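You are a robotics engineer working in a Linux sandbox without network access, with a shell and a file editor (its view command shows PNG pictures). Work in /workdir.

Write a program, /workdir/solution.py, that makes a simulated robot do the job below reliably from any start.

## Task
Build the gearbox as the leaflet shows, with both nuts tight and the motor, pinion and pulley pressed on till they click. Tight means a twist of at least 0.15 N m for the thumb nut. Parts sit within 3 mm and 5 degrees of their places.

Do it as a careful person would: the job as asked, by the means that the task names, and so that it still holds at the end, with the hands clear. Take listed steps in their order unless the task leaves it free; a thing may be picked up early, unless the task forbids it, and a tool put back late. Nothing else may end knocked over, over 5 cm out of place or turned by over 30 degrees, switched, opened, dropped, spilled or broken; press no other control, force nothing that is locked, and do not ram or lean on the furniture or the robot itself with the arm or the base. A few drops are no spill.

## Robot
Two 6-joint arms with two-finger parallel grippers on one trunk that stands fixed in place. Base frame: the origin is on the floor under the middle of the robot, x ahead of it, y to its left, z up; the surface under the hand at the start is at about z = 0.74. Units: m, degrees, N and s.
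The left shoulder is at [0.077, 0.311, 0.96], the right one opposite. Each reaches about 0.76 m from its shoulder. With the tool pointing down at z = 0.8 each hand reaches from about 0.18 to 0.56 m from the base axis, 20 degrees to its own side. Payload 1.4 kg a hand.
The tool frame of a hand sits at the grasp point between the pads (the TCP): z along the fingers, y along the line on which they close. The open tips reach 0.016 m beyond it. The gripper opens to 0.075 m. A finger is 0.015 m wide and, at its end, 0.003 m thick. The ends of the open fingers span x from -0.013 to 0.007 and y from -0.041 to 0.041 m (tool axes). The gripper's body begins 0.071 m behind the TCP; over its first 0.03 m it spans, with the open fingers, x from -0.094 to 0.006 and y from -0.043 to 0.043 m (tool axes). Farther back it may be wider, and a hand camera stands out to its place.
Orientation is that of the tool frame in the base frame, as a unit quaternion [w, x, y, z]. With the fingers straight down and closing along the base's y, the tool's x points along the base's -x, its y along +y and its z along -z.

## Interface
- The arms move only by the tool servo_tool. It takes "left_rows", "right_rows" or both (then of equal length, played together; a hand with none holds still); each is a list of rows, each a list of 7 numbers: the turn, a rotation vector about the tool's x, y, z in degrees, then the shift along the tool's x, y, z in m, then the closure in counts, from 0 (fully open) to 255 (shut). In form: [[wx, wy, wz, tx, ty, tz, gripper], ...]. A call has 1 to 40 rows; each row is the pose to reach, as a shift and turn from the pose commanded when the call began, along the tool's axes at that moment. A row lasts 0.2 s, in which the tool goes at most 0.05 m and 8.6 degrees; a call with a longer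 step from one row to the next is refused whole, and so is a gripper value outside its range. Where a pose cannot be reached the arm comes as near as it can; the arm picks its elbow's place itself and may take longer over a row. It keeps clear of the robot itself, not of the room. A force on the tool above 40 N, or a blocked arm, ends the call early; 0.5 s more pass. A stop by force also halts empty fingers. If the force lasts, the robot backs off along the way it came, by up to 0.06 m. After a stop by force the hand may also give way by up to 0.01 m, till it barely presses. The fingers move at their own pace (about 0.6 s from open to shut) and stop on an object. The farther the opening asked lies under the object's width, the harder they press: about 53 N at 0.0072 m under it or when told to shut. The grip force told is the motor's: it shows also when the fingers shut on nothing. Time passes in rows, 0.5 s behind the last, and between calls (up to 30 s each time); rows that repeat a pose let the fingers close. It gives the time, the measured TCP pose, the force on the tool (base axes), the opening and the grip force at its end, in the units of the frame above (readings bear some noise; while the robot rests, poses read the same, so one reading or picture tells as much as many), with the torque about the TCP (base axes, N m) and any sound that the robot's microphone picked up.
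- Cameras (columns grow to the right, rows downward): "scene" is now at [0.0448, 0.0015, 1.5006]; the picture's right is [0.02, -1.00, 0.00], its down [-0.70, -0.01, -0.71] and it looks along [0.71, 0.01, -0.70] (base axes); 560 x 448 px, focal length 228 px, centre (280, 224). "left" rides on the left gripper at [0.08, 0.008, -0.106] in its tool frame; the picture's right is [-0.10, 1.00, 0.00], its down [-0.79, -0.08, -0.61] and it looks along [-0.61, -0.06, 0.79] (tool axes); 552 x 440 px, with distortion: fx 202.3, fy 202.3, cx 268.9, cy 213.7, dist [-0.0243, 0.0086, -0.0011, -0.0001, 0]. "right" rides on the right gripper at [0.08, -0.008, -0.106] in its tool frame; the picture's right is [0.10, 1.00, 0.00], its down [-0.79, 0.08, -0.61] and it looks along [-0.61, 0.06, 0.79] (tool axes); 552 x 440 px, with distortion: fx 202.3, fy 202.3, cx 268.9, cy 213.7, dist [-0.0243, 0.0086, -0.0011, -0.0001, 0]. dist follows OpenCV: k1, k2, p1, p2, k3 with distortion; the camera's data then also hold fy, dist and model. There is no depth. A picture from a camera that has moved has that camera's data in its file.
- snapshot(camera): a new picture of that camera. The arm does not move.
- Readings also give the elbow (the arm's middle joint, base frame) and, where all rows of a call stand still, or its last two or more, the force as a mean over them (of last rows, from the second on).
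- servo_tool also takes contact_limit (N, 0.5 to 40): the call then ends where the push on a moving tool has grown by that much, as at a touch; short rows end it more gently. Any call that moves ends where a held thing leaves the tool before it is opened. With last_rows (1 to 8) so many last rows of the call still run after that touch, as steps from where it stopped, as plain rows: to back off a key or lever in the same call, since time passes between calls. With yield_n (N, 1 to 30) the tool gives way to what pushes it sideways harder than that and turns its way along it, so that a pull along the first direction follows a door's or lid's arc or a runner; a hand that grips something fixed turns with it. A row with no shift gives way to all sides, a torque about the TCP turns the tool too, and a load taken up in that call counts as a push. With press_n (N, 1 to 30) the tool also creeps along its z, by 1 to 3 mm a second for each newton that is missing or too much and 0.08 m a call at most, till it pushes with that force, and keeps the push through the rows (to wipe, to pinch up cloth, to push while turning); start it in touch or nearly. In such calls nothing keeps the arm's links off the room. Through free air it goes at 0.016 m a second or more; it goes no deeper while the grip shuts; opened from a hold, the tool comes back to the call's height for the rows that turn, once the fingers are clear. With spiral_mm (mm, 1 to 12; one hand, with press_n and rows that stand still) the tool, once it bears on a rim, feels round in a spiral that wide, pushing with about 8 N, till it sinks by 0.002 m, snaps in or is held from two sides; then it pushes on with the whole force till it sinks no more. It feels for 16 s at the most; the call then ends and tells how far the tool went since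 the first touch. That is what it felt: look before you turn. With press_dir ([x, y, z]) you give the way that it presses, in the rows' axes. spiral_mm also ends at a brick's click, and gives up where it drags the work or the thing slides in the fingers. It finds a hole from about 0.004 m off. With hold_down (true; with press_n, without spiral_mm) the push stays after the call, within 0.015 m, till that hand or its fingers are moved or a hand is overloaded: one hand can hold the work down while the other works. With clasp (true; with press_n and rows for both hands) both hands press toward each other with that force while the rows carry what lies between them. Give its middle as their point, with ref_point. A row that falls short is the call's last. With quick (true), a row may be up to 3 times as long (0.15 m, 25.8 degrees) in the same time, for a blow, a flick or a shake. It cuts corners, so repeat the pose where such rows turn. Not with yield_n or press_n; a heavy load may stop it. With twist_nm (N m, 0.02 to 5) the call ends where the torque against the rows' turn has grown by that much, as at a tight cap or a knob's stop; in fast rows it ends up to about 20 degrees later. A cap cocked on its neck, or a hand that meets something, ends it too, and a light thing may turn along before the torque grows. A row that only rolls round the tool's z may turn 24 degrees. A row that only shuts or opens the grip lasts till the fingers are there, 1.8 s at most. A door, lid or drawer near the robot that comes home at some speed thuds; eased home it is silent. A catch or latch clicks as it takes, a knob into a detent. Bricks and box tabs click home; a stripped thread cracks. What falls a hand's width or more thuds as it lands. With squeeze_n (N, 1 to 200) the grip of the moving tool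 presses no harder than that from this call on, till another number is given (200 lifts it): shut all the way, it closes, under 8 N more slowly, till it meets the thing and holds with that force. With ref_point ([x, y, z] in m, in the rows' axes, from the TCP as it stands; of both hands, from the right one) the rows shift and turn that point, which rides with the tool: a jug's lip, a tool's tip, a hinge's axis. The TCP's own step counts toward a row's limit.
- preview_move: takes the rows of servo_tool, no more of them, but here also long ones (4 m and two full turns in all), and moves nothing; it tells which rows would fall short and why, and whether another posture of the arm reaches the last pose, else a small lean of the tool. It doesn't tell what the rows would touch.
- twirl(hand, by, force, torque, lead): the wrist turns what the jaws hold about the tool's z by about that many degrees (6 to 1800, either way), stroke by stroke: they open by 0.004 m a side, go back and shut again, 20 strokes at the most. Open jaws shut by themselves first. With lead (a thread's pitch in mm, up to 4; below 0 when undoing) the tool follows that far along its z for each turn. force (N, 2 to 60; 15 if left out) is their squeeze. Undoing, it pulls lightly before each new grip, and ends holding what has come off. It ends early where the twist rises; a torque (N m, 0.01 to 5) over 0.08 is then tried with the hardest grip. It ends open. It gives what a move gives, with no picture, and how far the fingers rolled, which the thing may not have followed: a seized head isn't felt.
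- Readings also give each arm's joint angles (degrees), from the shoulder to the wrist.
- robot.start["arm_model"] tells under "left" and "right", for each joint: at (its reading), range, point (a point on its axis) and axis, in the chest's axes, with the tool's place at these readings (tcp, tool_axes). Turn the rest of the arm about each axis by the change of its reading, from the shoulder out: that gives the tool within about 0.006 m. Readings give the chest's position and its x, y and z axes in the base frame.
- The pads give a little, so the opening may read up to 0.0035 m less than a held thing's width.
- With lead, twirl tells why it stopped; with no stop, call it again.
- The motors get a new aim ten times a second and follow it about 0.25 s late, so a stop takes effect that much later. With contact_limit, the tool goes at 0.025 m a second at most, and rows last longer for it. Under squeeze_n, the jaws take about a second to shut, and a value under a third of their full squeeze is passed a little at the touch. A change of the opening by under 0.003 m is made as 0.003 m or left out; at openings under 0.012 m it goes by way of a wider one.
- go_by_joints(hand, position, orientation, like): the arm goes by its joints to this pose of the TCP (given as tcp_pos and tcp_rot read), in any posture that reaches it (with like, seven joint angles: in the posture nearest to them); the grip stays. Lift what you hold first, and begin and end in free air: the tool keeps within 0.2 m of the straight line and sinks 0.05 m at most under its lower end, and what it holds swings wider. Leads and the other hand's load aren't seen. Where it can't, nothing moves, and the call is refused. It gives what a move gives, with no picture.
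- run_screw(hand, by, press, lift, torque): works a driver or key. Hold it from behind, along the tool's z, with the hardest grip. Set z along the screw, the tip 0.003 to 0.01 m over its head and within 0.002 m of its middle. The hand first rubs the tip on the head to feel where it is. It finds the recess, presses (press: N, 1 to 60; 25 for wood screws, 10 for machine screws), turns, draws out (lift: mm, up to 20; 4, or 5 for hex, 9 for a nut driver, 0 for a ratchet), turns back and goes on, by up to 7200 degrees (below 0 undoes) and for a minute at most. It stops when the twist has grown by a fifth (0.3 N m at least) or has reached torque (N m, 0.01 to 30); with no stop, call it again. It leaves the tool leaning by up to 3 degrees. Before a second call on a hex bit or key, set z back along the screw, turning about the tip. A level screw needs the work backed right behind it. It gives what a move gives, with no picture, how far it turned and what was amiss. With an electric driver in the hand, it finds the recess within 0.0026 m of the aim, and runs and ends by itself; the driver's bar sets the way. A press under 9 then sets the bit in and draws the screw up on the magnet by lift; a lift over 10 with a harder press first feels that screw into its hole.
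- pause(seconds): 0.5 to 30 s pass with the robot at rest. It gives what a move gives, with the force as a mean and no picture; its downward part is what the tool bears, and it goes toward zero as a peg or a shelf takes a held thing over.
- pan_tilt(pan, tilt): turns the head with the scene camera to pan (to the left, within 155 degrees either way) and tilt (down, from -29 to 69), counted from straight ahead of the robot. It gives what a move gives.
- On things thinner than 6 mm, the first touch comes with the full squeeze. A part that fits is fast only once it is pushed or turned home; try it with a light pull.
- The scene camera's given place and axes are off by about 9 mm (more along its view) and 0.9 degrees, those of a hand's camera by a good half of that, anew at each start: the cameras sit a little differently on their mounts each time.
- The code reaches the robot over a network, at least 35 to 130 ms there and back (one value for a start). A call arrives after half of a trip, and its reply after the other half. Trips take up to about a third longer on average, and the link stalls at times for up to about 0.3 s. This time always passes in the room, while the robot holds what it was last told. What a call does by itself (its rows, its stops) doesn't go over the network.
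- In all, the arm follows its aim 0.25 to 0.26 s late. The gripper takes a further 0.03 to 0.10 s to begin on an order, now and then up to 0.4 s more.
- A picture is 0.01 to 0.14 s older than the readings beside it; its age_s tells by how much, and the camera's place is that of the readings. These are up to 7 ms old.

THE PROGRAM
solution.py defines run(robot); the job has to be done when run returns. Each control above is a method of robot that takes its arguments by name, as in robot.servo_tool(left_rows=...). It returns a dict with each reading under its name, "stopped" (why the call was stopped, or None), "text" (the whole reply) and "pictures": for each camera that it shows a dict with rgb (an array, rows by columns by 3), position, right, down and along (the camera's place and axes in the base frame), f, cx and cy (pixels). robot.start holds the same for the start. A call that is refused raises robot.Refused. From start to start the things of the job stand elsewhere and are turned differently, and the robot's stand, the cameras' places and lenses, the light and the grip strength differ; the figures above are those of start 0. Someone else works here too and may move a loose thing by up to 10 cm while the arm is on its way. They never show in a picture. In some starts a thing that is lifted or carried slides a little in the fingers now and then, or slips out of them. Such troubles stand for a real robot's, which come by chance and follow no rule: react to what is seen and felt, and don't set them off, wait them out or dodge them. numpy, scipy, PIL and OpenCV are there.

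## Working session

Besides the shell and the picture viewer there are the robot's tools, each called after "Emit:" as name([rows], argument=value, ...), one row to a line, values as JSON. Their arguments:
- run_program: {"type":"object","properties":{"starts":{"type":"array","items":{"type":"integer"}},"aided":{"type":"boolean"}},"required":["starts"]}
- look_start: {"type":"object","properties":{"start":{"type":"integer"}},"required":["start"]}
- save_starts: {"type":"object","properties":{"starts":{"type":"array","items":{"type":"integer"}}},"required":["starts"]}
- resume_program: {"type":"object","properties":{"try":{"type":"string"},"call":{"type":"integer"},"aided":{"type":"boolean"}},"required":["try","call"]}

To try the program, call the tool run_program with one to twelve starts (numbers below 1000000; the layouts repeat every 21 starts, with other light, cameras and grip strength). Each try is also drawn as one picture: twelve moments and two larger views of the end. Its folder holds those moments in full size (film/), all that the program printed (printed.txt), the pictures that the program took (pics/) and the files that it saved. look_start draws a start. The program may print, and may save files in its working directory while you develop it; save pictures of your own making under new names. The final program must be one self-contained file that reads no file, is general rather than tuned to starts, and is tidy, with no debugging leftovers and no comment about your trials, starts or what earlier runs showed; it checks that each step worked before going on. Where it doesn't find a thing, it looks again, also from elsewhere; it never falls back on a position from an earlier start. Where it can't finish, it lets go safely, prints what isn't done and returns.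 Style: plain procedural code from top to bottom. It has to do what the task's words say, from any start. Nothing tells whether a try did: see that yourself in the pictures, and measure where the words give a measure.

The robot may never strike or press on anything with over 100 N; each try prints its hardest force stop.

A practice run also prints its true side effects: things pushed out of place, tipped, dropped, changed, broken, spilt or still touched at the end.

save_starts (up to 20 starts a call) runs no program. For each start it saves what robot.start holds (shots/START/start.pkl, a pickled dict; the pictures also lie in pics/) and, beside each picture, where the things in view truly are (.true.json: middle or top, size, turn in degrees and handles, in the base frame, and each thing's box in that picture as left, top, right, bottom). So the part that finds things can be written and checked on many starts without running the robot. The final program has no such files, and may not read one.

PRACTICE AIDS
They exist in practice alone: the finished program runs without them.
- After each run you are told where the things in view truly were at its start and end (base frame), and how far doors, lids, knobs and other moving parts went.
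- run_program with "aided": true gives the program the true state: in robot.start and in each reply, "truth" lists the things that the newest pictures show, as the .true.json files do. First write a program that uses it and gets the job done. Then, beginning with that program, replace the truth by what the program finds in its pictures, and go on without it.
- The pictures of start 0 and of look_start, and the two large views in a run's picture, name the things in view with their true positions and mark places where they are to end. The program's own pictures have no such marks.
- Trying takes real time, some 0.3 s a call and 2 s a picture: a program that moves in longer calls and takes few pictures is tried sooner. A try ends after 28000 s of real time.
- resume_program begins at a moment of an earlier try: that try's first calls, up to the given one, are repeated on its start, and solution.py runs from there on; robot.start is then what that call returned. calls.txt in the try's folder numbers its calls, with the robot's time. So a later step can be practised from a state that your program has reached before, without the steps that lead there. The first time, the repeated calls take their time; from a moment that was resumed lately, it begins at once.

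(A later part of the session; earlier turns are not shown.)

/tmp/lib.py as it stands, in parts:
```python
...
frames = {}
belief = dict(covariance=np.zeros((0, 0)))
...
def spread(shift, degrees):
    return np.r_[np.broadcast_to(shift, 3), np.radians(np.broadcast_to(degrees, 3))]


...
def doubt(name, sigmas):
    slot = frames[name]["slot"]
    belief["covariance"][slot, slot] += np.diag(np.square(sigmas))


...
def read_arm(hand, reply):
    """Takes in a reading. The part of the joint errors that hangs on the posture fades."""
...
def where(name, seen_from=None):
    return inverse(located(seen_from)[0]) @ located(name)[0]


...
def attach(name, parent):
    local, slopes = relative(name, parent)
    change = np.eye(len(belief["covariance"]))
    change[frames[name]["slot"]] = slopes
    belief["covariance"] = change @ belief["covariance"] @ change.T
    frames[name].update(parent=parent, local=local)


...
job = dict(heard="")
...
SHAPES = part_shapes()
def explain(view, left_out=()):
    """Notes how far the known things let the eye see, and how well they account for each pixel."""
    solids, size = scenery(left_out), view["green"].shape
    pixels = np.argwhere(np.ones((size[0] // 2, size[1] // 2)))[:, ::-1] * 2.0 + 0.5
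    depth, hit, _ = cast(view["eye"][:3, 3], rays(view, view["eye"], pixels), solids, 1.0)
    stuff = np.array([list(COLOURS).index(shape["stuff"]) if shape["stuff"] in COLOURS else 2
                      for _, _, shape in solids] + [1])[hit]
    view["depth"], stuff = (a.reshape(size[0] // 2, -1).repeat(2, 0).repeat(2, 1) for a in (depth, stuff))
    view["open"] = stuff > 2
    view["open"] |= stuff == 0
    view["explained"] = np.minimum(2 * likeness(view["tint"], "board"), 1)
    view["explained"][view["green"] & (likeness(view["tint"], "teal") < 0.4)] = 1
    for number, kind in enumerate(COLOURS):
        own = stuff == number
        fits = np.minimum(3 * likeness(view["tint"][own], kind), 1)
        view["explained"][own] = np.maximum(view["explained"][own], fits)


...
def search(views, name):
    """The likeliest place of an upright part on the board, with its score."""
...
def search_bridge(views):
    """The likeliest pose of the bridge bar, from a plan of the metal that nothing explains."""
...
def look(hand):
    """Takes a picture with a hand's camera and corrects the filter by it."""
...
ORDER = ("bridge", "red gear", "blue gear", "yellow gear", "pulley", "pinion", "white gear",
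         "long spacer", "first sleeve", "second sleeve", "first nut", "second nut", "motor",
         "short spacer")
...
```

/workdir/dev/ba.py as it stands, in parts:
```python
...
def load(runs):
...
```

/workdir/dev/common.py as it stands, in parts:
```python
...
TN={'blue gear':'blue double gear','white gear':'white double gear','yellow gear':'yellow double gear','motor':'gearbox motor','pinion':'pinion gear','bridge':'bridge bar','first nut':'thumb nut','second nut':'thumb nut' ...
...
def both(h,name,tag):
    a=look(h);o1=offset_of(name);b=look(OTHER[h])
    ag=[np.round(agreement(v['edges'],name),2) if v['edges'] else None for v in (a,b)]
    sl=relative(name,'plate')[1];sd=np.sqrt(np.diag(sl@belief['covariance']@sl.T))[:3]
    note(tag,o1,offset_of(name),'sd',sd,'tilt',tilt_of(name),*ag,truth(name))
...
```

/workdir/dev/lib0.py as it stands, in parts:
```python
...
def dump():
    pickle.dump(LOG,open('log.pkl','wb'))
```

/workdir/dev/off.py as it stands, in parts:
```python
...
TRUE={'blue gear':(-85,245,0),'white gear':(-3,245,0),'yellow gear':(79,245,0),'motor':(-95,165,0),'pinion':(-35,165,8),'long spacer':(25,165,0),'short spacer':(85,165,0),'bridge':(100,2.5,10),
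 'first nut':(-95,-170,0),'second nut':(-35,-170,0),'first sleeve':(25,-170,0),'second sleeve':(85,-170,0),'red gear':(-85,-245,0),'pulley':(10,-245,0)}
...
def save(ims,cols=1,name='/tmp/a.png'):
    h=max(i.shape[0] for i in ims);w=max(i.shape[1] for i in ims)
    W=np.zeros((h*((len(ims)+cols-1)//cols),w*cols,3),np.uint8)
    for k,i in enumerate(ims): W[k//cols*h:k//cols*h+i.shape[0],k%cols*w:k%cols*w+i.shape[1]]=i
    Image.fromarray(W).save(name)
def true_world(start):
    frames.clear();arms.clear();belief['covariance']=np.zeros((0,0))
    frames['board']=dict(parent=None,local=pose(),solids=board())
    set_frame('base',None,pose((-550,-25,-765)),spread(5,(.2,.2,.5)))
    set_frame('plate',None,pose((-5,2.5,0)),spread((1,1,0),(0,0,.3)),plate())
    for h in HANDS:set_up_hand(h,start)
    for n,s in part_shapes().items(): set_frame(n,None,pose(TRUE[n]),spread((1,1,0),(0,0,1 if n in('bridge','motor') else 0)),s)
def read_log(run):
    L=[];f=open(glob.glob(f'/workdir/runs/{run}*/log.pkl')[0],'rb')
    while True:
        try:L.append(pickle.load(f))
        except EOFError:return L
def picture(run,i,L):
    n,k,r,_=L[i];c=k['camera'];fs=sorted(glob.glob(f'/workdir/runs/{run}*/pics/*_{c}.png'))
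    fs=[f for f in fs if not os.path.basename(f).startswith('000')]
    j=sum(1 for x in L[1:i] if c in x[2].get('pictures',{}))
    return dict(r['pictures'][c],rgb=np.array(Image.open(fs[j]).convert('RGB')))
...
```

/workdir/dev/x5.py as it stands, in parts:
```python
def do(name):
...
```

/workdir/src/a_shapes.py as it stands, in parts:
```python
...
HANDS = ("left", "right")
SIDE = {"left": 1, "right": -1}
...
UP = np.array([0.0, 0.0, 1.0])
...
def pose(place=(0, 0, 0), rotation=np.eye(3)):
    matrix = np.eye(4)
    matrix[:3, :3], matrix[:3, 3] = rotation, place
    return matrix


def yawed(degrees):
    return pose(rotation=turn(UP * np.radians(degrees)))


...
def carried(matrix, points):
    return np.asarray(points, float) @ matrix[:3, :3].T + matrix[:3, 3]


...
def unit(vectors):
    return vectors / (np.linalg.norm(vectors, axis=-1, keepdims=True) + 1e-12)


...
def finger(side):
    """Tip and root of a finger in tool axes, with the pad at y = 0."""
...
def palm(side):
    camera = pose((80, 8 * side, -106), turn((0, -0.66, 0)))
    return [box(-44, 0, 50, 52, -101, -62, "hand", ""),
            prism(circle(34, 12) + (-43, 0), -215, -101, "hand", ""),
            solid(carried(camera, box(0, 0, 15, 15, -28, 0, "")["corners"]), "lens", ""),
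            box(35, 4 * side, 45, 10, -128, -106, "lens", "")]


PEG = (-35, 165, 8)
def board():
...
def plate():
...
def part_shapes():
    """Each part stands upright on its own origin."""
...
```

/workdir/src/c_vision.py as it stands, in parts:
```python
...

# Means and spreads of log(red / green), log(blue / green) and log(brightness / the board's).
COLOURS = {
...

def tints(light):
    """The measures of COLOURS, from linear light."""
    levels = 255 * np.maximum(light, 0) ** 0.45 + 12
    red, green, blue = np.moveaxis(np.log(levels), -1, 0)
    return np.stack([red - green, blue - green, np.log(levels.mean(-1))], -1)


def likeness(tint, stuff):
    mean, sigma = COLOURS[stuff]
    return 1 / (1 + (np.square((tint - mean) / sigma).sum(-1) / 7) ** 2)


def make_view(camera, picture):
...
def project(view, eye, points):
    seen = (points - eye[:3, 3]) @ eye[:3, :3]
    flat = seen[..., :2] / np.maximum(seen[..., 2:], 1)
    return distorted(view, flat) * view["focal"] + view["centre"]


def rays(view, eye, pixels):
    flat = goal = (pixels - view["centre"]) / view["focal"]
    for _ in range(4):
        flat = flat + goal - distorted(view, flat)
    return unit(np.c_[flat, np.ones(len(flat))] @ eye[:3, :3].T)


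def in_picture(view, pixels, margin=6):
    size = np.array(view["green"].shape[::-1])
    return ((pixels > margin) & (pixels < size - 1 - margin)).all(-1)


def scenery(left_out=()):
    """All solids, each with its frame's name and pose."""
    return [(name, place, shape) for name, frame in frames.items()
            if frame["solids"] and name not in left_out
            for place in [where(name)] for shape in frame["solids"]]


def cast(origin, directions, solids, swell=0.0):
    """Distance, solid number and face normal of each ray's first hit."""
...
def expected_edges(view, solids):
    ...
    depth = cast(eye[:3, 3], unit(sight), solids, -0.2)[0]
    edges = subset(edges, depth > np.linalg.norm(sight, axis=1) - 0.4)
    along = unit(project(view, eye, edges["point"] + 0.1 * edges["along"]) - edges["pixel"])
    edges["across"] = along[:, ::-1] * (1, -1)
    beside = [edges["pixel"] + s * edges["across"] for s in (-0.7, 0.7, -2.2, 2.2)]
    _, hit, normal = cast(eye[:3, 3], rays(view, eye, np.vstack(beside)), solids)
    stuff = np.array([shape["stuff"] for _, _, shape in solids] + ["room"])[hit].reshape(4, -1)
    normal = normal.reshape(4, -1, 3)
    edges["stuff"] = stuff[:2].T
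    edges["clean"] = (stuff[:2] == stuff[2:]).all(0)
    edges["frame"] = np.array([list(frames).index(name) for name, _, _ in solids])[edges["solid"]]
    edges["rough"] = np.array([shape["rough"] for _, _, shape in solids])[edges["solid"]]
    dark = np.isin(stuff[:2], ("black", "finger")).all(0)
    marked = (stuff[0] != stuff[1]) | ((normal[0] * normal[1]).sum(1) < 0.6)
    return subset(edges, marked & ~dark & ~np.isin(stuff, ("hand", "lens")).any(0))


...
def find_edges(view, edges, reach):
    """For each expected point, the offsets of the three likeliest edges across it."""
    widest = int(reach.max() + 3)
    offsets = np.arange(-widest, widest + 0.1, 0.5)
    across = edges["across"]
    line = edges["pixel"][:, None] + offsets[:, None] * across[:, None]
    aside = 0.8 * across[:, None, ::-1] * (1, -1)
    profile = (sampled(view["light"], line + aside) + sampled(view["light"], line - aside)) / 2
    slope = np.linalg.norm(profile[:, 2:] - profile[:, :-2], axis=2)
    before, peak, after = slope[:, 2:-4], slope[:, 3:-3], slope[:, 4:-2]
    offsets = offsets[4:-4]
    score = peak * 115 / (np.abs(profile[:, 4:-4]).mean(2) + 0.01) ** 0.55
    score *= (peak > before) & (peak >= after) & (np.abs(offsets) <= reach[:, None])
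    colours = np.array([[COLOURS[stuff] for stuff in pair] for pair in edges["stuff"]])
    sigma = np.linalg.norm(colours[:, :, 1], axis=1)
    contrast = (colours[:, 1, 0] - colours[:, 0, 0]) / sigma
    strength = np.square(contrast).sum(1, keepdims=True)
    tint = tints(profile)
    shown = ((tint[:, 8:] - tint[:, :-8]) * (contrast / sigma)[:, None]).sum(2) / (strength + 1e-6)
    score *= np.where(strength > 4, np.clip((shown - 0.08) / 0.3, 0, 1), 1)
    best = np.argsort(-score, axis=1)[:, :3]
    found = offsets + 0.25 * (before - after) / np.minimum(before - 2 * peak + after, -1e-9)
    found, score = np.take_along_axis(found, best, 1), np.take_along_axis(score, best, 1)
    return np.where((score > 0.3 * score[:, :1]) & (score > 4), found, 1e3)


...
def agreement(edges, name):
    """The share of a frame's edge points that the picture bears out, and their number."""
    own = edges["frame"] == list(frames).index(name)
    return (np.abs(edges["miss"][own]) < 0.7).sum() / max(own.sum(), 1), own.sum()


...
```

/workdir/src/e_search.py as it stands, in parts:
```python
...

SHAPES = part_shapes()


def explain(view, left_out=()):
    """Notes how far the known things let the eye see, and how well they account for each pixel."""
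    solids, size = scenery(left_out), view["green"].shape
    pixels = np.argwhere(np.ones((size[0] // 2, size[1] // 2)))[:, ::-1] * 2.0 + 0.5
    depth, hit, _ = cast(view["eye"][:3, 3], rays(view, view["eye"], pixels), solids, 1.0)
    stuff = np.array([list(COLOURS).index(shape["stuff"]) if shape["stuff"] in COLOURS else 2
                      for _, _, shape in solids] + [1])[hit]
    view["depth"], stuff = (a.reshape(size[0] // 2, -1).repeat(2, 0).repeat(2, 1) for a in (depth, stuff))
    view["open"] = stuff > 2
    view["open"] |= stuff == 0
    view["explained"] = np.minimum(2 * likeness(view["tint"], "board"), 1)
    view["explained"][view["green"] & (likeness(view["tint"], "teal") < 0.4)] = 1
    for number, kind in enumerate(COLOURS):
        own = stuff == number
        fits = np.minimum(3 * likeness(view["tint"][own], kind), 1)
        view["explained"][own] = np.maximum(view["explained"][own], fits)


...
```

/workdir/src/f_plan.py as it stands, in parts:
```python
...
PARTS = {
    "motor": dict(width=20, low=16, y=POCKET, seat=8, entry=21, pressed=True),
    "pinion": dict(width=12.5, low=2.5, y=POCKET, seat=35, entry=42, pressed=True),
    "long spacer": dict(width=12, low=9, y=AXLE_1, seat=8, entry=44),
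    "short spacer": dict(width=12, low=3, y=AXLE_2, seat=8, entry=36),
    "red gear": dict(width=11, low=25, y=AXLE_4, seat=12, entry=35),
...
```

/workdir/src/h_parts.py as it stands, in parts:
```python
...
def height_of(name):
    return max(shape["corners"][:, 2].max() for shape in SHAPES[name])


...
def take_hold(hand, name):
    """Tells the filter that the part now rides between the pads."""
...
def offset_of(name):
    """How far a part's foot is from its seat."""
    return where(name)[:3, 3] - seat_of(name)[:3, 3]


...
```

```bash
cd /workdir; cat > dev/w1.py <<'E'
# dumps the first looks of runs with the current library
from off import *
out={}
for run,n in (('007_start0',6),('007_start1',6),('007_start4',6),('007_start5',6),('007_start6',6),('007_start7',6),('011_start2',4),('008_start5',4),('011_start1',4)):
    L=read_log(run);true_world(L[0][2]);vs=[]
    for i,(name,k,r,_) in enumerate(L):
        if name=='snapshot' and k['camera'] in HANDS:
            pic=picture(run,i,L);h=k['camera']
            take_view=lambda c:make_view(c,pic)
            v=look(h)
            vs.append(dict(hand=h,pic=pic,eye=v['eye'],poses={n:where(n) for n in frames}))
            print(run,i,h,v['eye'][:3,3],v['edges'] and np.round(agreement(v['edges'],'board'),2))
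            if len(vs)==n:break
        elif name!='snapshot' and name!='start':
            for h in HANDS: read_arm(h,r)
    out[run]=vs
pickle.dump(out,open('/workdir/dev/surveys.pkl','wb'))
E
cd dev; time python3 w1.py
```

```text
Traceback (most recent call last):
  File "/workdir/dev/w1.py", line 10, in <module>
    v=look(h)
  File "/tmp/lib.py", line 1057, in look
    view = take_view(hand)
  File "/tmp/lib.py", line 655, in take_view
    return make_view(camera, job["robot"].snapshot(camera=camera)["pictures"][camera])
                             ~~~^^^^^^^^^
KeyError: 'robot'

real	0m0.879s
user	0m0.876s
sys	0m0.086s
```

```bash
cd /workdir/dev; sed -i 's/^from off import \*/from off import *\nimport off/; s/            take_view=lambda/            off.take_view=lambda/' w1.py; time python3 w1.py
```

```text
007_start0 6 left [-242.87  205.18  174.82] [  0.84 354.  ]
007_start0 8 left [-117.7   277.1   149.84] [  0.82 347.  ]
007_start0 10 left [-142.49  228.87  142.64] [  0.74 277.  ]
007_start0 12 right [-222.9  -220.71  172.98] [  0.64 295.  ]
007_start0 14 right [-116.33 -278.02  156.16] [  0.75 342.  ]
007_start0 16 right [-139.95 -228.67  145.29] [  0.67 272.  ]
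007_start1 6 left [-238.17  207.75  169.57] [  0.78 344.  ]
007_start1 8 left [-117.97  275.64  150.55] [  0.69 348.  ]
007_start1 10 left [-142.86  224.68  141.84] [  0.69 287.  ]
007_start1 12 right [-237.95 -200.78  174.47] [  0.73 336.  ]
007_start1 14 right [-112.84 -261.99  146.67] [  0.76 321.  ]
007_start1 16 right [-131.85 -229.26  140.45] [  0.76 246.  ]
007_start4 6 left [-241.3   205.11  172.96] [  0.8 352. ]
007_start4 8 left [-117.63  274.44  148.97] [  0.76 341.  ]
007_start4 10 left [-140.34  227.8   142.46] [  0.71 275.  ]
007_start4 12 right [-219.84 -209.69  169.54] [  0.76 293.  ]
007_start4 14 right [-112.44 -259.67  153.96] [  0.82 344.  ]
007_start4 16 right [-126.28 -230.81  141.01] [  0.72 259.  ]
007_start5 6 left [-239.68  201.86  163.54] [  0.76 323.  ]
007_start5 8 left [-115.13  271.99  146.33] [  0.7 350. ]
007_start5 10 left [-138.98  231.32  139.29] [  0.63 276.  ]
007_start5 12 right [-217.45 -228.12  171.75] [  0.7 320. ]
007_start5 14 right [-107.85 -275.36  154.24] [  0.84 340.  ]
007_start5 16 right [-136.14 -231.61  143.48] [  0.71 262.  ]
007_start6 6 left [-242.97  193.46  167.1 ] [  0.78 333.  ]
007_start6 8 left [-118.62  260.79  146.84] [  0.77 360.  ]
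007_start6 10 left [-135.09  229.29  138.19] [  0.72 281.  ]
007_start6 12 right [-224.34 -216.55  171.7 ] [  0.79 339.  ]
007_start6 14 right [-115.14 -265.72  153.96] [  0.81 339.  ]
007_start6 16 right [-130.75 -227.74  141.82] [  0.76 269.  ]
007_start7 6 left [-222.62  212.57  161.28] [  0.84 295.  ]
007_start7 8 left [-115.1   275.1   152.48] [  0.83 349.  ]
007_start7 10 left [-138.44  226.62  143.44] [  0.78 282.  ]
007_start7 12 right [-248.47 -201.59  167.46] [  0.83 321.  ]
007_start7 14 right [-114.01 -282.55  146.68] [  0.76 290.  ]
007_start7 16 right [-148.   -227.82  142.61] [  0.78 220.  ]
011_start2 6 left [-224.21  222.09  184.29] [  0.74 369.  ]
011_start2 8 left [-167.85  178.54  178.97] [  0.78 251.  ]
011_start2 10 right [-207.19 -248.59  190.32] [  0.77 325.  ]
011_start2 12 right [-174.13 -191.69  181.5 ] [  0.7 238. ]
008_start5 6 left [-226.27  230.38  180.39] [  0.72 364.  ]
008_start5 8 left [-173.45  184.82  179.19] [  0.62 250.  ]
008_start5 10 right [-206.65 -253.37  190.14] [  0.79 332.  ]
008_start5 12 right [-170.94 -189.1   182.92] [  0.77 240.  ]
011_start1 6 left [-228.93  241.79  189.23] [  0.78 368.  ]
011_start1 8 left [-177.07  180.8   178.9 ] [  0.72 252.  ]
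011_start1 10 right [-224.28 -229.5   188.65] [  0.74 339.  ]
011_start1 12 right [-163.54 -189.66  184.34] [  0.77 236.  ]
real	0m23.498s
user	0m44.012s
sys	0m0.135s
```

```bash
cd /workdir/dev; cat >> off.py <<'E'
def stage2(d,parts=()):
    "flat world with the poses of a dumped look (surveys.pkl)"
    frames.clear();belief['covariance']=np.zeros((0,0))
    sol={'board':board(),'plate':plate(),**SHAPES}
    for h in HANDS:
        sol[h+' palm']=palm(SIDE[h])
        for s in(-1,1): sol[h,s]=finger(s)
    for n,T in d['poses'].items():
        if n in HANDS: n=n+' palm'
        if n in SHAPES and n not in parts: continue
        frames[n]=dict(parent=None,local=T,solids=sol.get(n,[]))
    v=make_view(d['hand'],d['pic']);v['eye']=d['eye']
    return v
E
cat > w2.py <<'E'
from off import *
S=pickle.load(open('surveys.pkl','rb'))
for run,ds in S.items():
    if len(sys.argv)>1 and run not in sys.argv[1:]: continue
    t=time.time();found={};row=[]
    if len(ds)==6: ds=[ds[i] for i in (0,2,3,5)]
    for name in ORDER:
        views=[]
        for d in ds:
            v=stage2(d)
            for n,T in found.items(): frames[n]=dict(parent=None,local=T,solids=SHAPES[n])
            explain(v);views.append(v)
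        place,score=search_bridge(views) if name=='bridge' else search(views,name)
        found[name]=place
        ts=[TRUE[n] for n in TRUE if n==name or ('nut' in n and 'nut' in name) or ('sleeve' in n and 'sleeve' in name)]
        row.append('%4.0f/%.2f'%(min(np.linalg.norm(place[:3,3]-x) for x in ts),score))
    print(run,*row,'%.0f'%(time.time()-t),flush=True)
print(ORDER)
E
OMP_NUM_THREADS=1 python3 w2.py
```

```text
007_start0    6/0.63    0/0.85    0/0.82    0/0.78    1/0.54    1/0.92    2/0.66    0/0.67   66/0.08  219/0.00    2/0.35    1/0.13  406/0.43    4/0.32 19
007_start1    6/0.61    1/0.83    0/0.83    1/0.79    0/0.64    0/0.90    1/0.63    2/0.51    2/0.09  125/0.00    1/0.38    0/0.19  317/0.41  168/0.26 19
007_start4    6/0.59    0/0.83    0/0.80    1/0.77    0/0.57    0/0.82    2/0.62    1/0.60  220/0.00   98/0.00    1/0.23  284/0.00  334/0.54  378/0.62 19
007_start5    4/0.58    0/0.83    1/0.81    1/0.78    0/0.57    1/0.84    2/0.62    0/0.65  220/0.00  490/0.00    1/0.25  456/0.00  338/0.34    4/0.22 17
007_start6    6/0.58    0/0.83    1/0.81    1/0.80    1/0.63    0/0.92    2/0.65    0/0.75   94/0.00  115/0.00    1/0.27  214/0.00  308/0.47  378/0.59 18
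007_start7    4/0.59    1/0.86    0/0.81    0/0.80    1/0.64    0/0.92    2/0.65    1/0.70    5/0.15  257/0.00    3/0.31    1/0.14    3/0.35    3/0.27 19
011_start2    0/0.52    1/0.89    0/0.82    1/0.75    1/0.57    1/0.82    2/0.61    2/0.64  448/0.00  448/0.00    0/0.12    1/0.10    1/0.34  189/0.31 18
008_start5    0/0.54    1/0.87    1/0.82    0/0.75    1/0.54    1/0.76    1/0.60    2/0.54  220/0.00  506/0.00    0/0.13    1/0.09    1/0.31    5/0.19 19
011_start1    0/0.54    1/0.88    0/0.86    1/0.75    0/0.61    1/0.82    2/0.62    1/0.34   60/0.11  220/0.00    1/0.20    1/0.20  415/0.41  168/0.38 18
('bridge', 'red gear', 'blue gear', 'yellow gear', 'pulley', 'pinion', 'white gear', 'long spacer', 'first sleeve', 'second sleeve', 'first nut', 'second nut', 'motor', 'short spacer')
```

```bash
cd /workdir/dev; cat > w3.py <<'E'
from off import *
S=pickle.load(open('surveys.pkl','rb'))
ims=[]
for run,i in (('011_start1',1),('011_start1',3),('007_start4',5)):
    d=S[run][i];v=stage2(d);explain(v)
    g=lambda a:np.repeat((np.clip(a,0,1)*255).astype(np.uint8)[...,None],3,2)
    for im in (d['pic']['rgb'],g(v['explained']*v['open']+0.5*~v['open']),g(1.5*likeness(v['tint'],'black' if i>2 else 'grey'))):
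        ims.append(im[::-1,::-1][180:])
save(ims,3)
E
python3 w3.py
```

```text
(no output)
```

View /tmp/a.png

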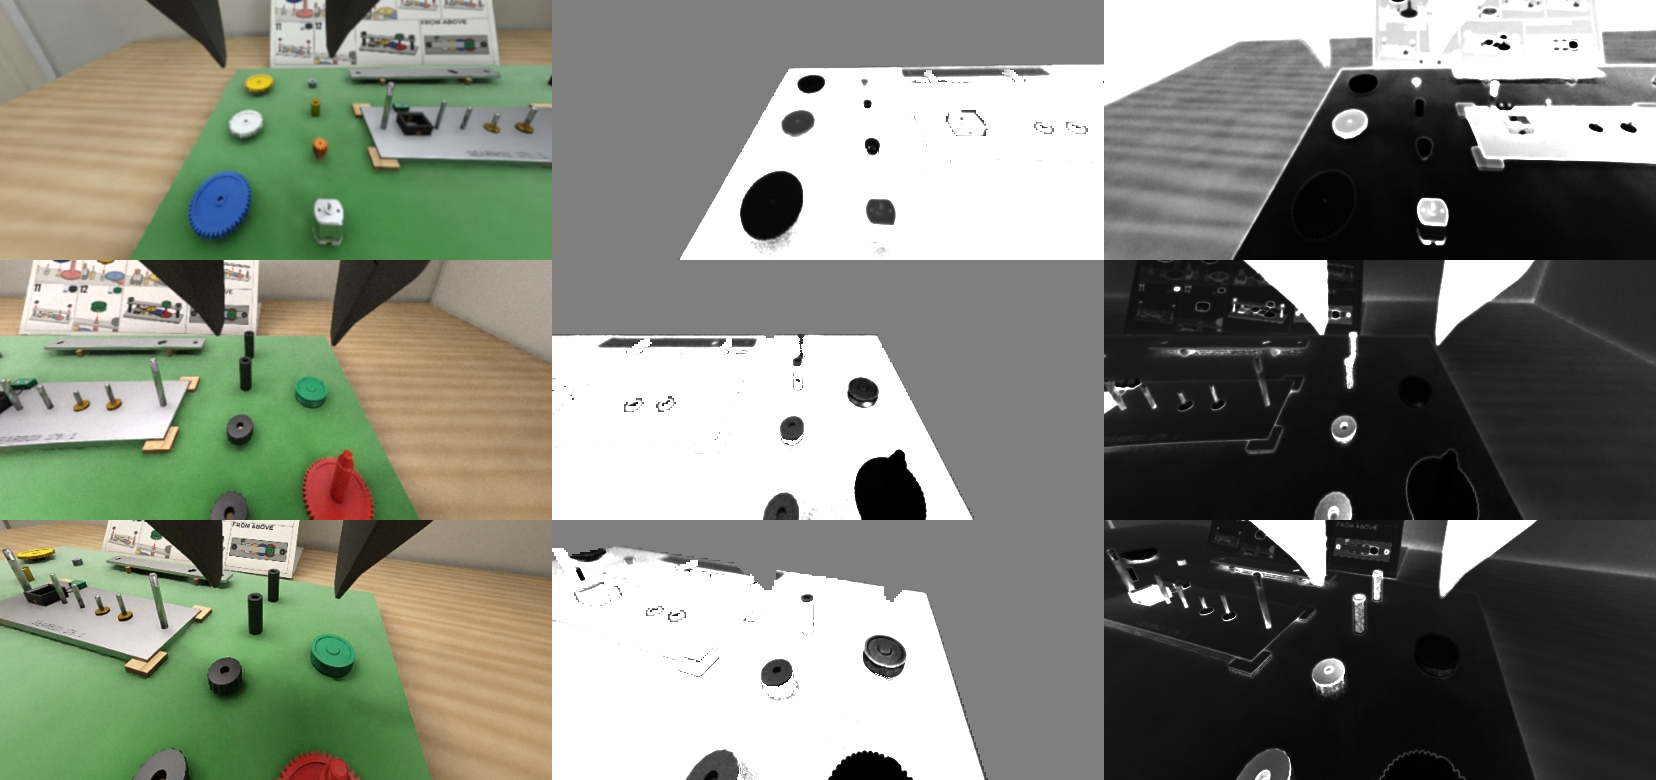

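```bash
cd /workdir; python3 - <<'E'
p='src/e_search.py';s=open(p).read()
s=s.replace('''    view["explained"][view["green"] & (likeness(view["tint"], "teal") < 0.4)] = 1
''','''    view["explained"][view["green"] & (likeness(view["tint"], "teal") < 0.4) & (view["tint"][..., 2] > -0.7)] = 1
''')
open(p,'w').write(s)
E
cd dev; OMP_NUM_THREADS=1 python3 w2.py 007_start0 007_start4 007_start5 007_start6 & OMP_NUM_THREADS=1 python3 w2.py 007_start1 007_start7 011_start1 011_start2 008_start5; wait
```

```text
007_start1    6/0.61    1/0.83    0/0.83    1/0.79    0/0.64    0/0.90    1/0.63    1/0.57    3/0.24    2/0.20    0/0.48    1/0.26    1/0.31    2/0.25 19
007_start0    6/0.63    0/0.85    0/0.82    0/0.78    1/0.54    1/0.92    2/0.66    0/0.72    3/0.25    2/0.18    1/0.48    1/0.21    2/0.32    3/0.33 19
007_start7    4/0.59    1/0.86    0/0.81    0/0.80    1/0.64    0/0.92    2/0.65    1/0.73    1/0.28    1/0.12    1/0.46    1/0.24    3/0.35    3/0.28 19
007_start4    6/0.59    0/0.83    0/0.80    1/0.77    0/0.57    0/0.82    2/0.62    1/0.65    2/0.24    1/0.12    1/0.39    1/0.14    3/0.32   66/0.24 19
011_start2    0/0.52    1/0.89    0/0.82    1/0.75    1/0.57    1/0.82    2/0.61    1/0.68    4/0.14    1/0.04    0/0.20    0/0.20    1/0.34  189/0.31 19
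007_start5    4/0.58    0/0.83    1/0.81    1/0.78    0/0.58    1/0.84    2/0.62    0/0.68    2/0.18    0/0.11    0/0.41    1/0.12    2/0.31  375/0.23 20
008_start5    0/0.54    1/0.87    1/0.82    0/0.75    1/0.55    1/0.76    1/0.60    1/0.60    3/0.09  220/0.00    0/0.20    1/0.19    1/0.31    5/0.20 18
007_start6    6/0.58    0/0.83    1/0.81    1/0.80    1/0.63    0/0.92    2/0.65    0/0.76    2/0.25    0/0.13    0/0.42    2/0.14    2/0.32    2/0.29 19
('bridge', 'red gear', 'blue gear', 'yellow gear', 'pulley', 'pinion', 'white gear', 'long spacer', 'first sleeve', 'second sleeve', 'first nut', 'second nut', 'motor', 'short spacer')
011_start1    0/0.54    1/0.88    0/0.86    1/0.75    0/0.61    1/0.82    2/0.62    1/0.49    1/0.20    1/0.11    1/0.26    1/0.26    1/0.31  123/0.29 18
('bridge', 'red gear', 'blue gear', 'yellow gear', 'pulley', 'pinion', 'white gear', 'long spacer', 'first sleeve', 'second sleeve', 'first nut', 'second nut', 'motor', 'short spacer')
```

```bash
cd /workdir/dev; cat > w4.py <<'E'
from off import *
S=pickle.load(open('surveys.pkl','rb'))
acc={}
for run,ds in S.items():
  for d in ds:
    v=stage2(d,SHAPES);sol=scenery();size=v['green'].shape
    px=np.argwhere(np.ones(size))[:,::-1]*1.0;px=px[(px[:,1]<260)&((px.sum(1))%2==0)]
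    depth,hit,normal=cast(v['eye'][:3,3],rays(v,v['eye'],px),sol,-1.0)
    d2,hit2,_=cast(v['eye'][:3,3],rays(v,v['eye'],px),sol,2.5)
    t=v['tint'][px[:,1].astype(int),px[:,0].astype(int)]
    for k,(n,_,s) in enumerate(sol):
        m=(hit==k)
        if s['stuff'] in('board',): m&=hit2==k
        for top in (0,1):
            mm=m&((normal[:,2]>.8)==top)
            if mm.any() and (n in SHAPES or s['stuff'] in ('board','metal','label')):
                acc.setdefault((str(n).replace('first ','').replace('second ',''),s['stuff'],top),[]).append(t[mm][::max(1,mm.sum()//100)])
for k in sorted(acc):
    a=np.vstack(acc[k]);print(k,len(a),np.percentile(a,5,0),np.median(a,0),np.percentile(a,95,0))
pickle.dump(acc,open('tints.pkl','wb'))
E
python3 w4.py
```

```text
('blue gear', 'blue', 0) 1053 [-0.61  0.14 -1.12] [-0.43  0.43 -0.55] [-0.1   0.58 -0.1 ]
('blue gear', 'blue', 1) 2497 [-0.59  0.34 -0.36] [-0.43  0.47 -0.05] [-0.2   0.6   0.16]
('board', 'board', 0) 1852 [-0.15 -0.51 -1.05] [ 0.35 -0.41 -0.69] [ 0.42 -0.32 -0.18]
('board', 'board', 1) 4847 [-0.51 -0.63 -0.36] [-0.35 -0.44  0.02] [-0.18 -0.25  0.28]
('bridge', 'metal', 0) 4014 [-0.18 -0.26 -0.33] [-0.09 -0.18 -0.07] [ 0.01 -0.09  0.15]
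('bridge', 'metal', 1) 5844 [-0.05 -0.12  0.03] [ 0.01 -0.05  0.3 ] [ 0.06 -0.01  0.44]
('long spacer', 'brass', 0) 1880 [-0.21 -1.61 -0.89] [-0.07 -1.2  -0.66] [ 0.17 -0.45 -0.19]
('long spacer', 'brass', 1) 501 [ 0.03 -1.14 -0.48] [ 0.19 -0.88 -0.13] [ 0.31 -0.48  0.06]
('motor', 'mirror', 0) 3712 [-0.48 -0.64 -0.69] [-0.33 -0.52 -0.43] [-0.03 -0.15  0.02]
('motor', 'mirror', 1) 2780 [-0.04 -0.09  0.1 ] [ 0.   -0.01  0.55] [0.05 0.02 0.82]
('nut', 'black', 0) 4958 [-0.37 -0.47 -1.8 ] [-0.18 -0.28 -1.45] [ 0.01 -0.05 -0.64]
('nut', 'black', 1) 6448 [-0.06 -0.14 -1.  ] [ 0.03 -0.02 -0.29] [0.09 0.03 0.  ]
('pinion', 'orange', 0) 1228 [ 0.29 -1.   -1.14] [ 0.64 -0.79 -0.83] [ 0.82 -0.53 -0.29]
('pinion', 'orange', 1) 1163 [ 0.32 -0.79 -0.22] [ 0.49 -0.65  0.16] [ 0.62 -0.53  0.26]
('plate', 'metal', 0) 6520 [-0.36 -0.45 -0.59] [-0.11 -0.23 -0.2 ] [ 0.16 -0.05  0.33]
('plate', 'metal', 1) 4953 [-0.02 -0.08 -0.03] [ 0.02 -0.02  0.35] [0.07 0.02 0.57]
('pulley', 'teal', 0) 1838 [-0.95 -0.55 -1.42] [-0.72 -0.41 -0.84] [-0.44 -0.28 -0.15]
('pulley', 'teal', 1) 5770 [-0.98 -0.49 -1.41] [-0.81 -0.37 -0.2 ] [-0.46 -0.3  -0.02]
('red gear', 'red', 0) 4026 [ 0.48 -0.41 -1.1 ] [ 1.22 -0.23 -0.71] [ 1.51 -0.08 -0.26]
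('red gear', 'red', 1) 4063 [ 0.66 -0.23 -0.68] [ 1.02 -0.1  -0.28] [ 1.3  -0.03  0.08]
('short spacer', 'grey', 0) 848 [-0.24 -0.32 -0.82] [-0.12 -0.16 -0.49] [-0.02 -0.04 -0.02]
('short spacer', 'grey', 1) 348 [-0.1  -0.11 -0.  ] [-0.03 -0.05  0.22] [0.02 0.01 0.4 ]
('sleeve', 'black', 0) 8898 [-0.36 -0.46 -1.58] [-0.19 -0.29 -1.28] [ 0.01 -0.12 -0.47]
('sleeve', 'black', 1) 1175 [-0.1  -0.21 -1.18] [ 0.01 -0.06 -0.63] [ 0.12 -0.   -0.3 ]
('white gear', 'white', 0) 1576 [-0.05 -0.22 -0.51] [ 0.   -0.09  0.06] [ 0.05 -0.03  0.51]
('white gear', 'white', 1) 3320 [-0.03 -0.07  0.43] [ 0.   -0.01  0.63] [0.05 0.   0.77]
('yellow gear', 'yellow', 0) 1558 [ 0.1  -1.48 -1.04] [ 0.2  -1.21 -0.4 ] [ 0.3  -0.66  0.06]
('yellow gear', 'yellow', 1) 3663 [ 0.03 -1.43  0.11] [ 0.11 -1.21  0.3 ] [ 0.19 -0.84  0.45]
```

```bash
cd /workdir/dev; cat > w5.py <<'E'
# drives the current filter with a run's log; compares part-to-plate offsets with the truth
from off import *
import off
exec(open('/workdir/dev/common.py').read().split('def tilt_of')[0])
run=sys.argv[1];L=read_log(run);true_world(L[0][2]);names=list(PARTS);held=None;E=[];A=[];t0=time.time()
for i,(name,k,r,_) in enumerate(L):
    if 'truth' in r: job['truth']=r['truth']
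    if name=='snapshot' and k['camera'] in HANDS:
        pic=picture(run,i,L);h=k['camera'];off.take_view=lambda c:make_view(c,pic)
        v=look(h)
        if held and v['edges']:
            n=held[1];c=carried(where(n),(0,0,height_of(n)/2))-where('plate')[:3,3]+(-5,2.5,0)
            ts=[np.array(t['centre'])*1000-(550,25,765) for t in r.get('truth',[]) if t['name']==TN.get(n,n)]
            if ts and np.hypot(*offset_of(n)[:2])<6:
                e=c-min(ts,key=lambda t:np.linalg.norm(t-c));E.append(e);A.append(agreement(v['edges'],n)[0])
                if len(sys.argv)>2: print(i,h,n,e,np.round(agreement(v['edges'],n),2))
    elif name not in('snapshot','start'):
        for h in HANDS:
            rows=k.get(h+'_rows')
            if rows and held and held[0]==h and rows[-1][6]<250: attach(held[1],'plate');doubt(held[1],spread((.5,.5,2),1));held=None
        for h in HANDS: read_arm(h,r)
        for h in HANDS:
            rows=k.get(h+'_rows')
            if rows and not held and rows[-1][6]==255: held=(h,names.pop(0));take_hold(*held)
E=np.array(E);print(run,len(E),'mean',E.mean(0),'sd',E.std(0),'max',np.abs(E-E.mean(0)).max(0),'agree',np.mean(A).round(3),np.min(A).round(2),'%.0fs'%(time.time()-t0))
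E
export SRC=a-h OMP_NUM_THREADS=1; python3 w5.py 011_start1 & python3 w5.py 011_start2; wait
```

```text
011_start2 68 mean [ 0.43 -0.31  0.17] sd [0.32 0.35 0.32] max [0.64 0.9  0.67] agree 0.828 0.45 53s
011_start1 74 mean [ 0.66 -0.41  0.19] sd [0.38 0.42 0.37] max [1.2  0.82 0.72] agree 0.804 0.49 55s
```

```bash
cd /workdir; cp -r src /tmp/src_bak1; python3 - <<'E'
p='src/c_vision.py';s=open(p).read()
a=s.index('# Means and spreads');b=s.index('def tints')
s=s[:a]+'''# log(red / green), log(blue / green) and log(brightness / the board's) of each stuff: on
# upright faces, which mirror the green board, on top faces, and the spread of both.
COLOURS = {
    "room": ((0.08, -0.17, 0.2), (0.08, -0.17, 0.2), (0.08, 0.13, 0.5)),
    "finger": ((0.02, -0.17, -1.05), (0.02, -0.17, -1.05), (0.08, 0.12, 0.35)),
    "board": ((0.3, -0.41, -0.6), (-0.34, -0.44, 0.0), (0.11, 0.13, 0.25)),
    "label": ((0.02, -0.16, 0.25), (0.02, -0.16, 0.25), (0.08, 0.13, 0.6)),
    "wood": ((0.15, -0.45, -0.3), (0.15, -0.35, 0.3), (0.09, 0.15, 0.4)),
    "metal": ((-0.1, -0.2, -0.1), (0.02, -0.04, 0.33), (0.07, 0.08, 0.22)),
    "steel": ((-0.05, -0.17, -0.1), (0.0, -0.05, 0.3), (0.1, 0.14, 0.5)),
    "mirror": ((-0.28, -0.45, -0.4), (0.0, -0.03, 0.5), (0.17, 0.18, 0.3)),
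    "terminal": ((-0.4, -0.25, -0.7), (-0.4, -0.25, -0.7), (0.3, 0.15, 0.6)),
    "black": ((-0.15, -0.25, -1.35), (0.02, -0.04, -0.5), (0.12, 0.12, 0.33)),
    "grey": ((-0.12, -0.16, -0.45), (-0.03, -0.05, 0.2), (0.07, 0.08, 0.22)),
    "white": ((0.0, -0.1, 0.05), (0.0, -0.02, 0.6), (0.05, 0.07, 0.25)),
    "brass": ((-0.03, -1.15, -0.6), (0.18, -0.9, -0.15), (0.13, 0.33, 0.28)),
    "yellow": ((0.2, -1.2, -0.4), (0.11, -1.2, 0.3), (0.08, 0.24, 0.3)),
    "orange": ((0.62, -0.8, -0.8), (0.5, -0.66, 0.1), (0.16, 0.16, 0.3)),
    "red": ((1.15, -0.23, -0.7), (1.02, -0.1, -0.28), (0.27, 0.11, 0.3)),
    "blue": ((-0.43, 0.43, -0.55), (-0.43, 0.47, -0.05), (0.14, 0.13, 0.3)),
    "teal": ((-0.72, -0.41, -0.84), (-0.8, -0.37, -0.25), (0.17, 0.09, 0.35)),
}


'''+s[b:]
s=s.replace('''def likeness(tint, stuff):
    mean, sigma = COLOURS[stuff]
    return 1 / (1 + (np.square((tint - mean) / sigma).sum(-1) / 7) ** 2)
''','''def likeness(tint, stuff, top):
    mean, sigma = COLOURS[stuff][top], COLOURS[stuff][2]
    return 1 / (1 + (np.square((tint - mean) / sigma).sum(-1) / 8) ** 2)
''')
s=s.replace('''    edges["stuff"] = stuff[:2].T
''','''    edges["stuff"], edges["top"] = stuff[:2].T, normal[:2, :, 2].T > 0.7
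''')
s=s.replace('''    sigma = np.linalg.norm(colours[:, :, 1], axis=1)
    contrast = (colours[:, 1, 0] - colours[:, 0, 0]) / sigma
''','''    means = np.where(edges["top"][..., None], colours[:, :, 1], colours[:, :, 0])
    sigma = np.linalg.norm(colours[:, :, 2], axis=1)
    contrast = (means[:, 1] - means[:, 0]) / sigma
''')
open(p,'w').write(s)
E
cd dev; export SRC=a-h OMP_NUM_THREADS=1; python3 w5.py 011_start1 & python3 w5.py 011_start2; wait
```

```text
011_start2 68 mean [ 0.45 -0.3   0.19] sd [0.32 0.35 0.32] max [0.6  0.82 0.68] agree 0.832 0.37 52s
011_start1 74 mean [ 0.68 -0.42  0.18] sd [0.4  0.41 0.37] max [1.26 0.92 0.73] agree 0.769 0.25 54s
```

```bash
cd /workdir; python3 - <<'E'
p='src/c_vision.py';s=open(p).read()
s=s.replace('''    sigma = np.linalg.norm(colours[:, :, 2], axis=1)
''','''    sigma = np.linalg.norm(np.hypot(colours[:, :, 2], np.ptp(colours[:, :, :2], axis=2) / 2), axis=1)
''')
open(p,'w').write(s)
E
cd dev; export SRC=a-h OMP_NUM_THREADS=1; python3 w5.py 011_start1 v > /tmp/o1 & python3 w5.py 011_start2 v >/tmp/o2; wait; tail -1 /tmp/o1; tail -1 /tmp/o2; grep -E '\[ *0\.[0-5][0-9]* +[0-9]+\. *\]$' /tmp/o1 /tmp/o2
```

```text
011_start1 74 mean [ 0.66 -0.42  0.19] sd [0.37 0.42 0.39] max [1.18 1.   0.74] agree 0.806 0.25 54s
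011_start2 68 mean [ 0.46 -0.31  0.19] sd [0.32 0.36 0.33] max [0.61 0.91 0.67] agree 0.843 0.48 52s
/tmp/o1:77 left pinion [ 0.84  0.17 -0.09] [ 0.52 27.  ]
/tmp/o1:109 left long spacer [ 0.78 -0.39 -0.24] [0.25 4.  ]
/tmp/o1:135 left short spacer [ 0.99 -0.38 -0.29] [ 0.54 26.  ]
/tmp/o1:272 left white gear [ 0.61 -0.83  0.42] [ 0.5 68. ]
/tmp/o2:26 right motor [ 0.44 -0.21  0.49] [ 0.48 27.  ]
/tmp/o2:40 right motor [0.18 0.01 0.78] [0.5 8. ]
/tmp/o2:75 right pinion [0.7  0.14 0.21] [ 0.5 20. ]
/tmp/o2:185 right blue gear [ 0.72 -0.4   0.78] [ 0.57 79.  ]
```

```bash
cd /workdir; python3 - <<'E'
p='src/e_search.py';s=open(p).read()
a=s.index('def explain(')
s=s[:a]+'''def explain(view, left_out):
    """Notes how far the known things let the eye see, and how well they account for each pixel."""
    solids, size, tint = scenery((*left_out, *ARM_FRAMES)) + view["hands"], view["green"].shape, view["tint"]
    pixels = np.argwhere(np.ones((size[0] // 2, size[1] // 2)))[:, ::-1] * 2.0 + 0.5
    depth, hit, _ = cast(view["eye"][:3, 3], rays(view, view["eye"], pixels), solids, 0.5)
    view["depth"], hit = (a.reshape(size[0] // 2, -1).repeat(2, 0).repeat(2, 1) for a in (depth, hit))
    stuffs = np.array([shape["stuff"] for _, _, shape in solids] + ["room"])
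    view["open"] = ~np.isin(stuffs, ("room", "finger", "hand", "lens"))[hit]
    shaded = view["green"] & (likeness(tint, "teal", 1) < 0.3)
    view["explained"] = np.maximum(likeness(tint, "board", 1), shaded * np.clip(2 + 2 * tint[..., 2], 0, 1))
    for stuff in set(stuffs) & set(COLOURS) - {"board"}:
        own = cv2.dilate((stuffs == stuff)[hit].astype(np.uint8), np.ones((5, 5))) > 0
        fits = likeness(tint[own], stuff, 0) + likeness(tint[own], stuff, 1)
        view["explained"][own] = np.maximum(view["explained"][own], np.minimum(2 * fits, 1))
    view["gains"] = {}


def gain_map(view, stuff, top):
    """How much better a stuff accounts for each pixel than the known things do."""
    if (stuff, top) not in view["gains"]:
        alike = np.minimum(1.5 * likeness(view["tint"], stuff, top), 1)
        view["gains"][stuff, top] = (alike - view["explained"]) / (alike + view["explained"] + 0.2)
    return view["gains"][stuff, top]


def skin(name, rest, sight):
    """Evenly spread points on the side of a part that is in sight, with the stuff and face at each."""
    right = unit(np.cross(sight, UP))
    plane = np.array([right, np.cross(sight, right)])
    outline = carried(rest, np.vstack([shape["corners"] for shape in SHAPES[name]])) @ plane.T
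    rows = 21 if name == "bridge" else 11
    marks = (np.argwhere(np.ones((rows, rows))) + 0.5) / rows
    origin = -2000 * sight
    directions = unit((outline.min(0) + marks * np.ptp(outline, axis=0)) @ plane - origin)
    depth, hit, normal = cast(origin, directions, [(name, rest, shape) for shape in SHAPES[name]], -0.7)
    met = np.flatnonzero(hit >= 0)
    faces = [(SHAPES[name][hit[i]]["stuff"], int(normal[i, 2] > 0.7)) for i in met]
    return origin + directions[met] * depth[met, None], faces


def pixels_of(view, points):
    """The rows and columns at which bench points fall, and whether they would show there."""
    pixels = project(view, view["eye"], points)
    shown = in_picture(view, pixels, 2)
    column, row = np.moveaxis(np.where(shown[..., None], pixels + 0.5, 0).astype(int), -1, 0)
    shown &= view["depth"][row, column] > np.linalg.norm(points - view["eye"][:3, 3], axis=-1) - 12
    return row, column, shown & view["open"][row, column]


def scores(views, name, rest, spots):
    """How much better the pictures are explained by the part resting at each spot."""
    gain, shows = np.zeros((2, len(spots)))
    for view in views:
        sights = spots - view["eye"][:3, 3]
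        near = np.minimum(220 / np.linalg.norm(sights, axis=1), 1) ** 2
        kinds, kind = np.unique((unit(sights) * 3).round(), axis=0, return_inverse=True)
        for own in (kind == number for number in range(len(kinds))):
            local, faces = skin(name, rest, unit(sights[own].mean(0)))
            row, column, shown = pixels_of(view, spots[own, None] + local)
            better = [gain_map(view, *face)[row[:, i], column[:, i]] for i, face in enumerate(faces)]
            gain[own] += near[own] * (np.transpose(better) * shown).mean(1)
            shows[own] += near[own] * shown.mean(1)
    return gain / (shows + 0.2)


def grid(middle, half_x, half_y, step):
    x, y = np.mgrid[-half_x:half_x + 0.1:step, -half_y:half_y + 0.1:step]
    return np.c_[x.ravel(), y.ravel(), 0 * x.ravel()] + middle


def ground():
    """Places where a part may rest: on the board, on the plate and on the pinion's peg."""
    spots = grid((0, 0, 0), 144, 300, 4)
    spots[(np.abs(spots - where("plate")[:3, 3])[:, :2] < (35, 107)).all(1), 2] = 8
    return np.vstack([spots, PEG])


def search(views, name, rest, yaws):
    """The score and the pose of the likeliest place for a part that rests in a given way."""
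    spots, corners = ground(), carried(rest, np.vstack([shape["corners"] for shape in SHAPES[name]]))
    hints = np.zeros(len(spots))
    for view in views:
        best = np.max([gain_map(view, shape["stuff"], top) for shape in SHAPES[name] for top in (0, 1)], 0)
        row, column, shown = pixels_of(view, spots + UP * (corners[:, 2].max() - 3))
        hints += shown * cv2.dilate(np.maximum(cv2.blur(best, (3, 3)), 0), np.ones((5, 5)))[row, column]
    spots = spots[np.argsort(-hints)[:max(1, min(500, (hints > 0.1).sum()))]]
    step = 4
    while step >= 1:
        table = np.array([scores(views, name, yawed(yaw) @ rest, spots) for yaw in yaws])
        i, j = np.unravel_index(table.argmax(), table.shape)
        found = table[i, j], pose(spots[j]) @ yawed(yaws[i]) @ rest
        step /= 2
        spots = grid(spots[j], 2 * step, 2 * step, step)
        if len(yaws) > 1:
            yaws = yaws[i] + (yaws[1] - yaws[0]) / 2 * np.arange(-1, 2)
    return found


def search_upright(views, name):
    if name == "bridge":
        return search(views, name, pose(10 * UP), np.arange(-84, 85, 6))
    return search(views, name, pose(), np.arange(-90, 90, 30) if name == "motor" else [0])
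'''
s=s.replace('''SHAPES = part_shapes()
''','''SHAPES = part_shapes()
ARM_FRAMES = [*HANDS, *((hand, side) for hand in HANDS for side in (-1, 1))]
''')
open(p,'w').write(s)
p='dev/off.py';s=open(p).read()
s=s.replace('''    v=make_view(d['hand'],d['pic']);v['eye']=d['eye']
''','''    v=make_view(d['hand'],d['pic']);v['eye']=d['eye']
    v['hands']=[x for x in scenery() if x[2]['stuff'] in('hand','finger','lens')]
    for h in HANDS: frames.pop(h+' palm')
''')
open(p,'w').write(s)
p='dev/w2.py';s=open(p).read()
s=s.replace("explain(v);","explain(v,());").replace("place,score=search_bridge(views) if name=='bridge' else search(views,name)","score,place=search_upright(views,name)")
open(p,'w').write(s)
E
cd dev; export OMP_NUM_THREADS=1; python3 w2.py 007_start0 007_start4 007_start5 007_start6 & python3 w2.py 007_start1 007_start7 011_start1 011_start2 008_start5; wait
```

```text
007_start0    1/0.32    0/0.71    0/0.70    0/0.66    1/0.56    1/0.58    2/0.63    1/0.60    0/0.57  133/0.21    2/0.62  123/0.18    1/0.36    1/0.44 13
007_start1    2/0.31    0/0.69    0/0.71    1/0.67    0/0.61    1/0.60    1/0.62    0/0.51    1/0.55  137/0.17    1/0.60    0/0.38    1/0.35    2/0.41 13
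007_start4    2/0.30    0/0.69    1/0.69    1/0.66    0/0.56    2/0.49    1/0.61    2/0.54    0/0.60   77/0.10    1/0.57  207/0.11    1/0.37    2/0.40 12
007_start7    6/0.27    0/0.71    1/0.69    0/0.68    1/0.60    1/0.60    1/0.63    0/0.62    1/0.58  131/0.21    2/0.60  120/0.17    1/0.35    3/0.40 13
007_start5    1/0.29    0/0.71    1/0.69    0/0.67    1/0.56    1/0.54    1/0.61    1/0.58    0/0.57  133/0.20    2/0.62  122/0.15    1/0.35    2/0.37 12
011_start2    3/0.35    0/0.74    1/0.71    1/0.64    0/0.56    1/0.44    1/0.59    1/0.57    1/0.51  132/0.22    1/0.53    1/0.22    1/0.38    1/0.37 12
008_start5    3/0.34    0/0.74    1/0.71    0/0.63    1/0.54    1/0.42    1/0.58    2/0.51    0/0.52    3/0.36    1/0.58    1/0.55    1/0.33    2/0.35 13
007_start6    3/0.30    0/0.68    1/0.69    1/0.68    0/0.59    2/0.62    1/0.63    1/0.64    0/0.61  135/0.17    2/0.61  120/0.14    1/0.36  379/0.47 13
('bridge', 'red gear', 'blue gear', 'yellow gear', 'pulley', 'pinion', 'white gear', 'long spacer', 'first sleeve', 'second sleeve', 'first nut', 'second nut', 'motor', 'short spacer')
011_start1    3/0.36    0/0.74    0/0.73    1/0.63    1/0.58    1/0.44    1/0.59  359/0.42    0/0.53    4/0.34    1/0.56    1/0.21    1/0.35    2/0.37 12
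('bridge', 'red gear', 'blue gear', 'yellow gear', 'pulley', 'pinion', 'white gear', 'long spacer', 'first sleeve', 'second sleeve', 'first nut', 'second nut', 'motor', 'short spacer')
```

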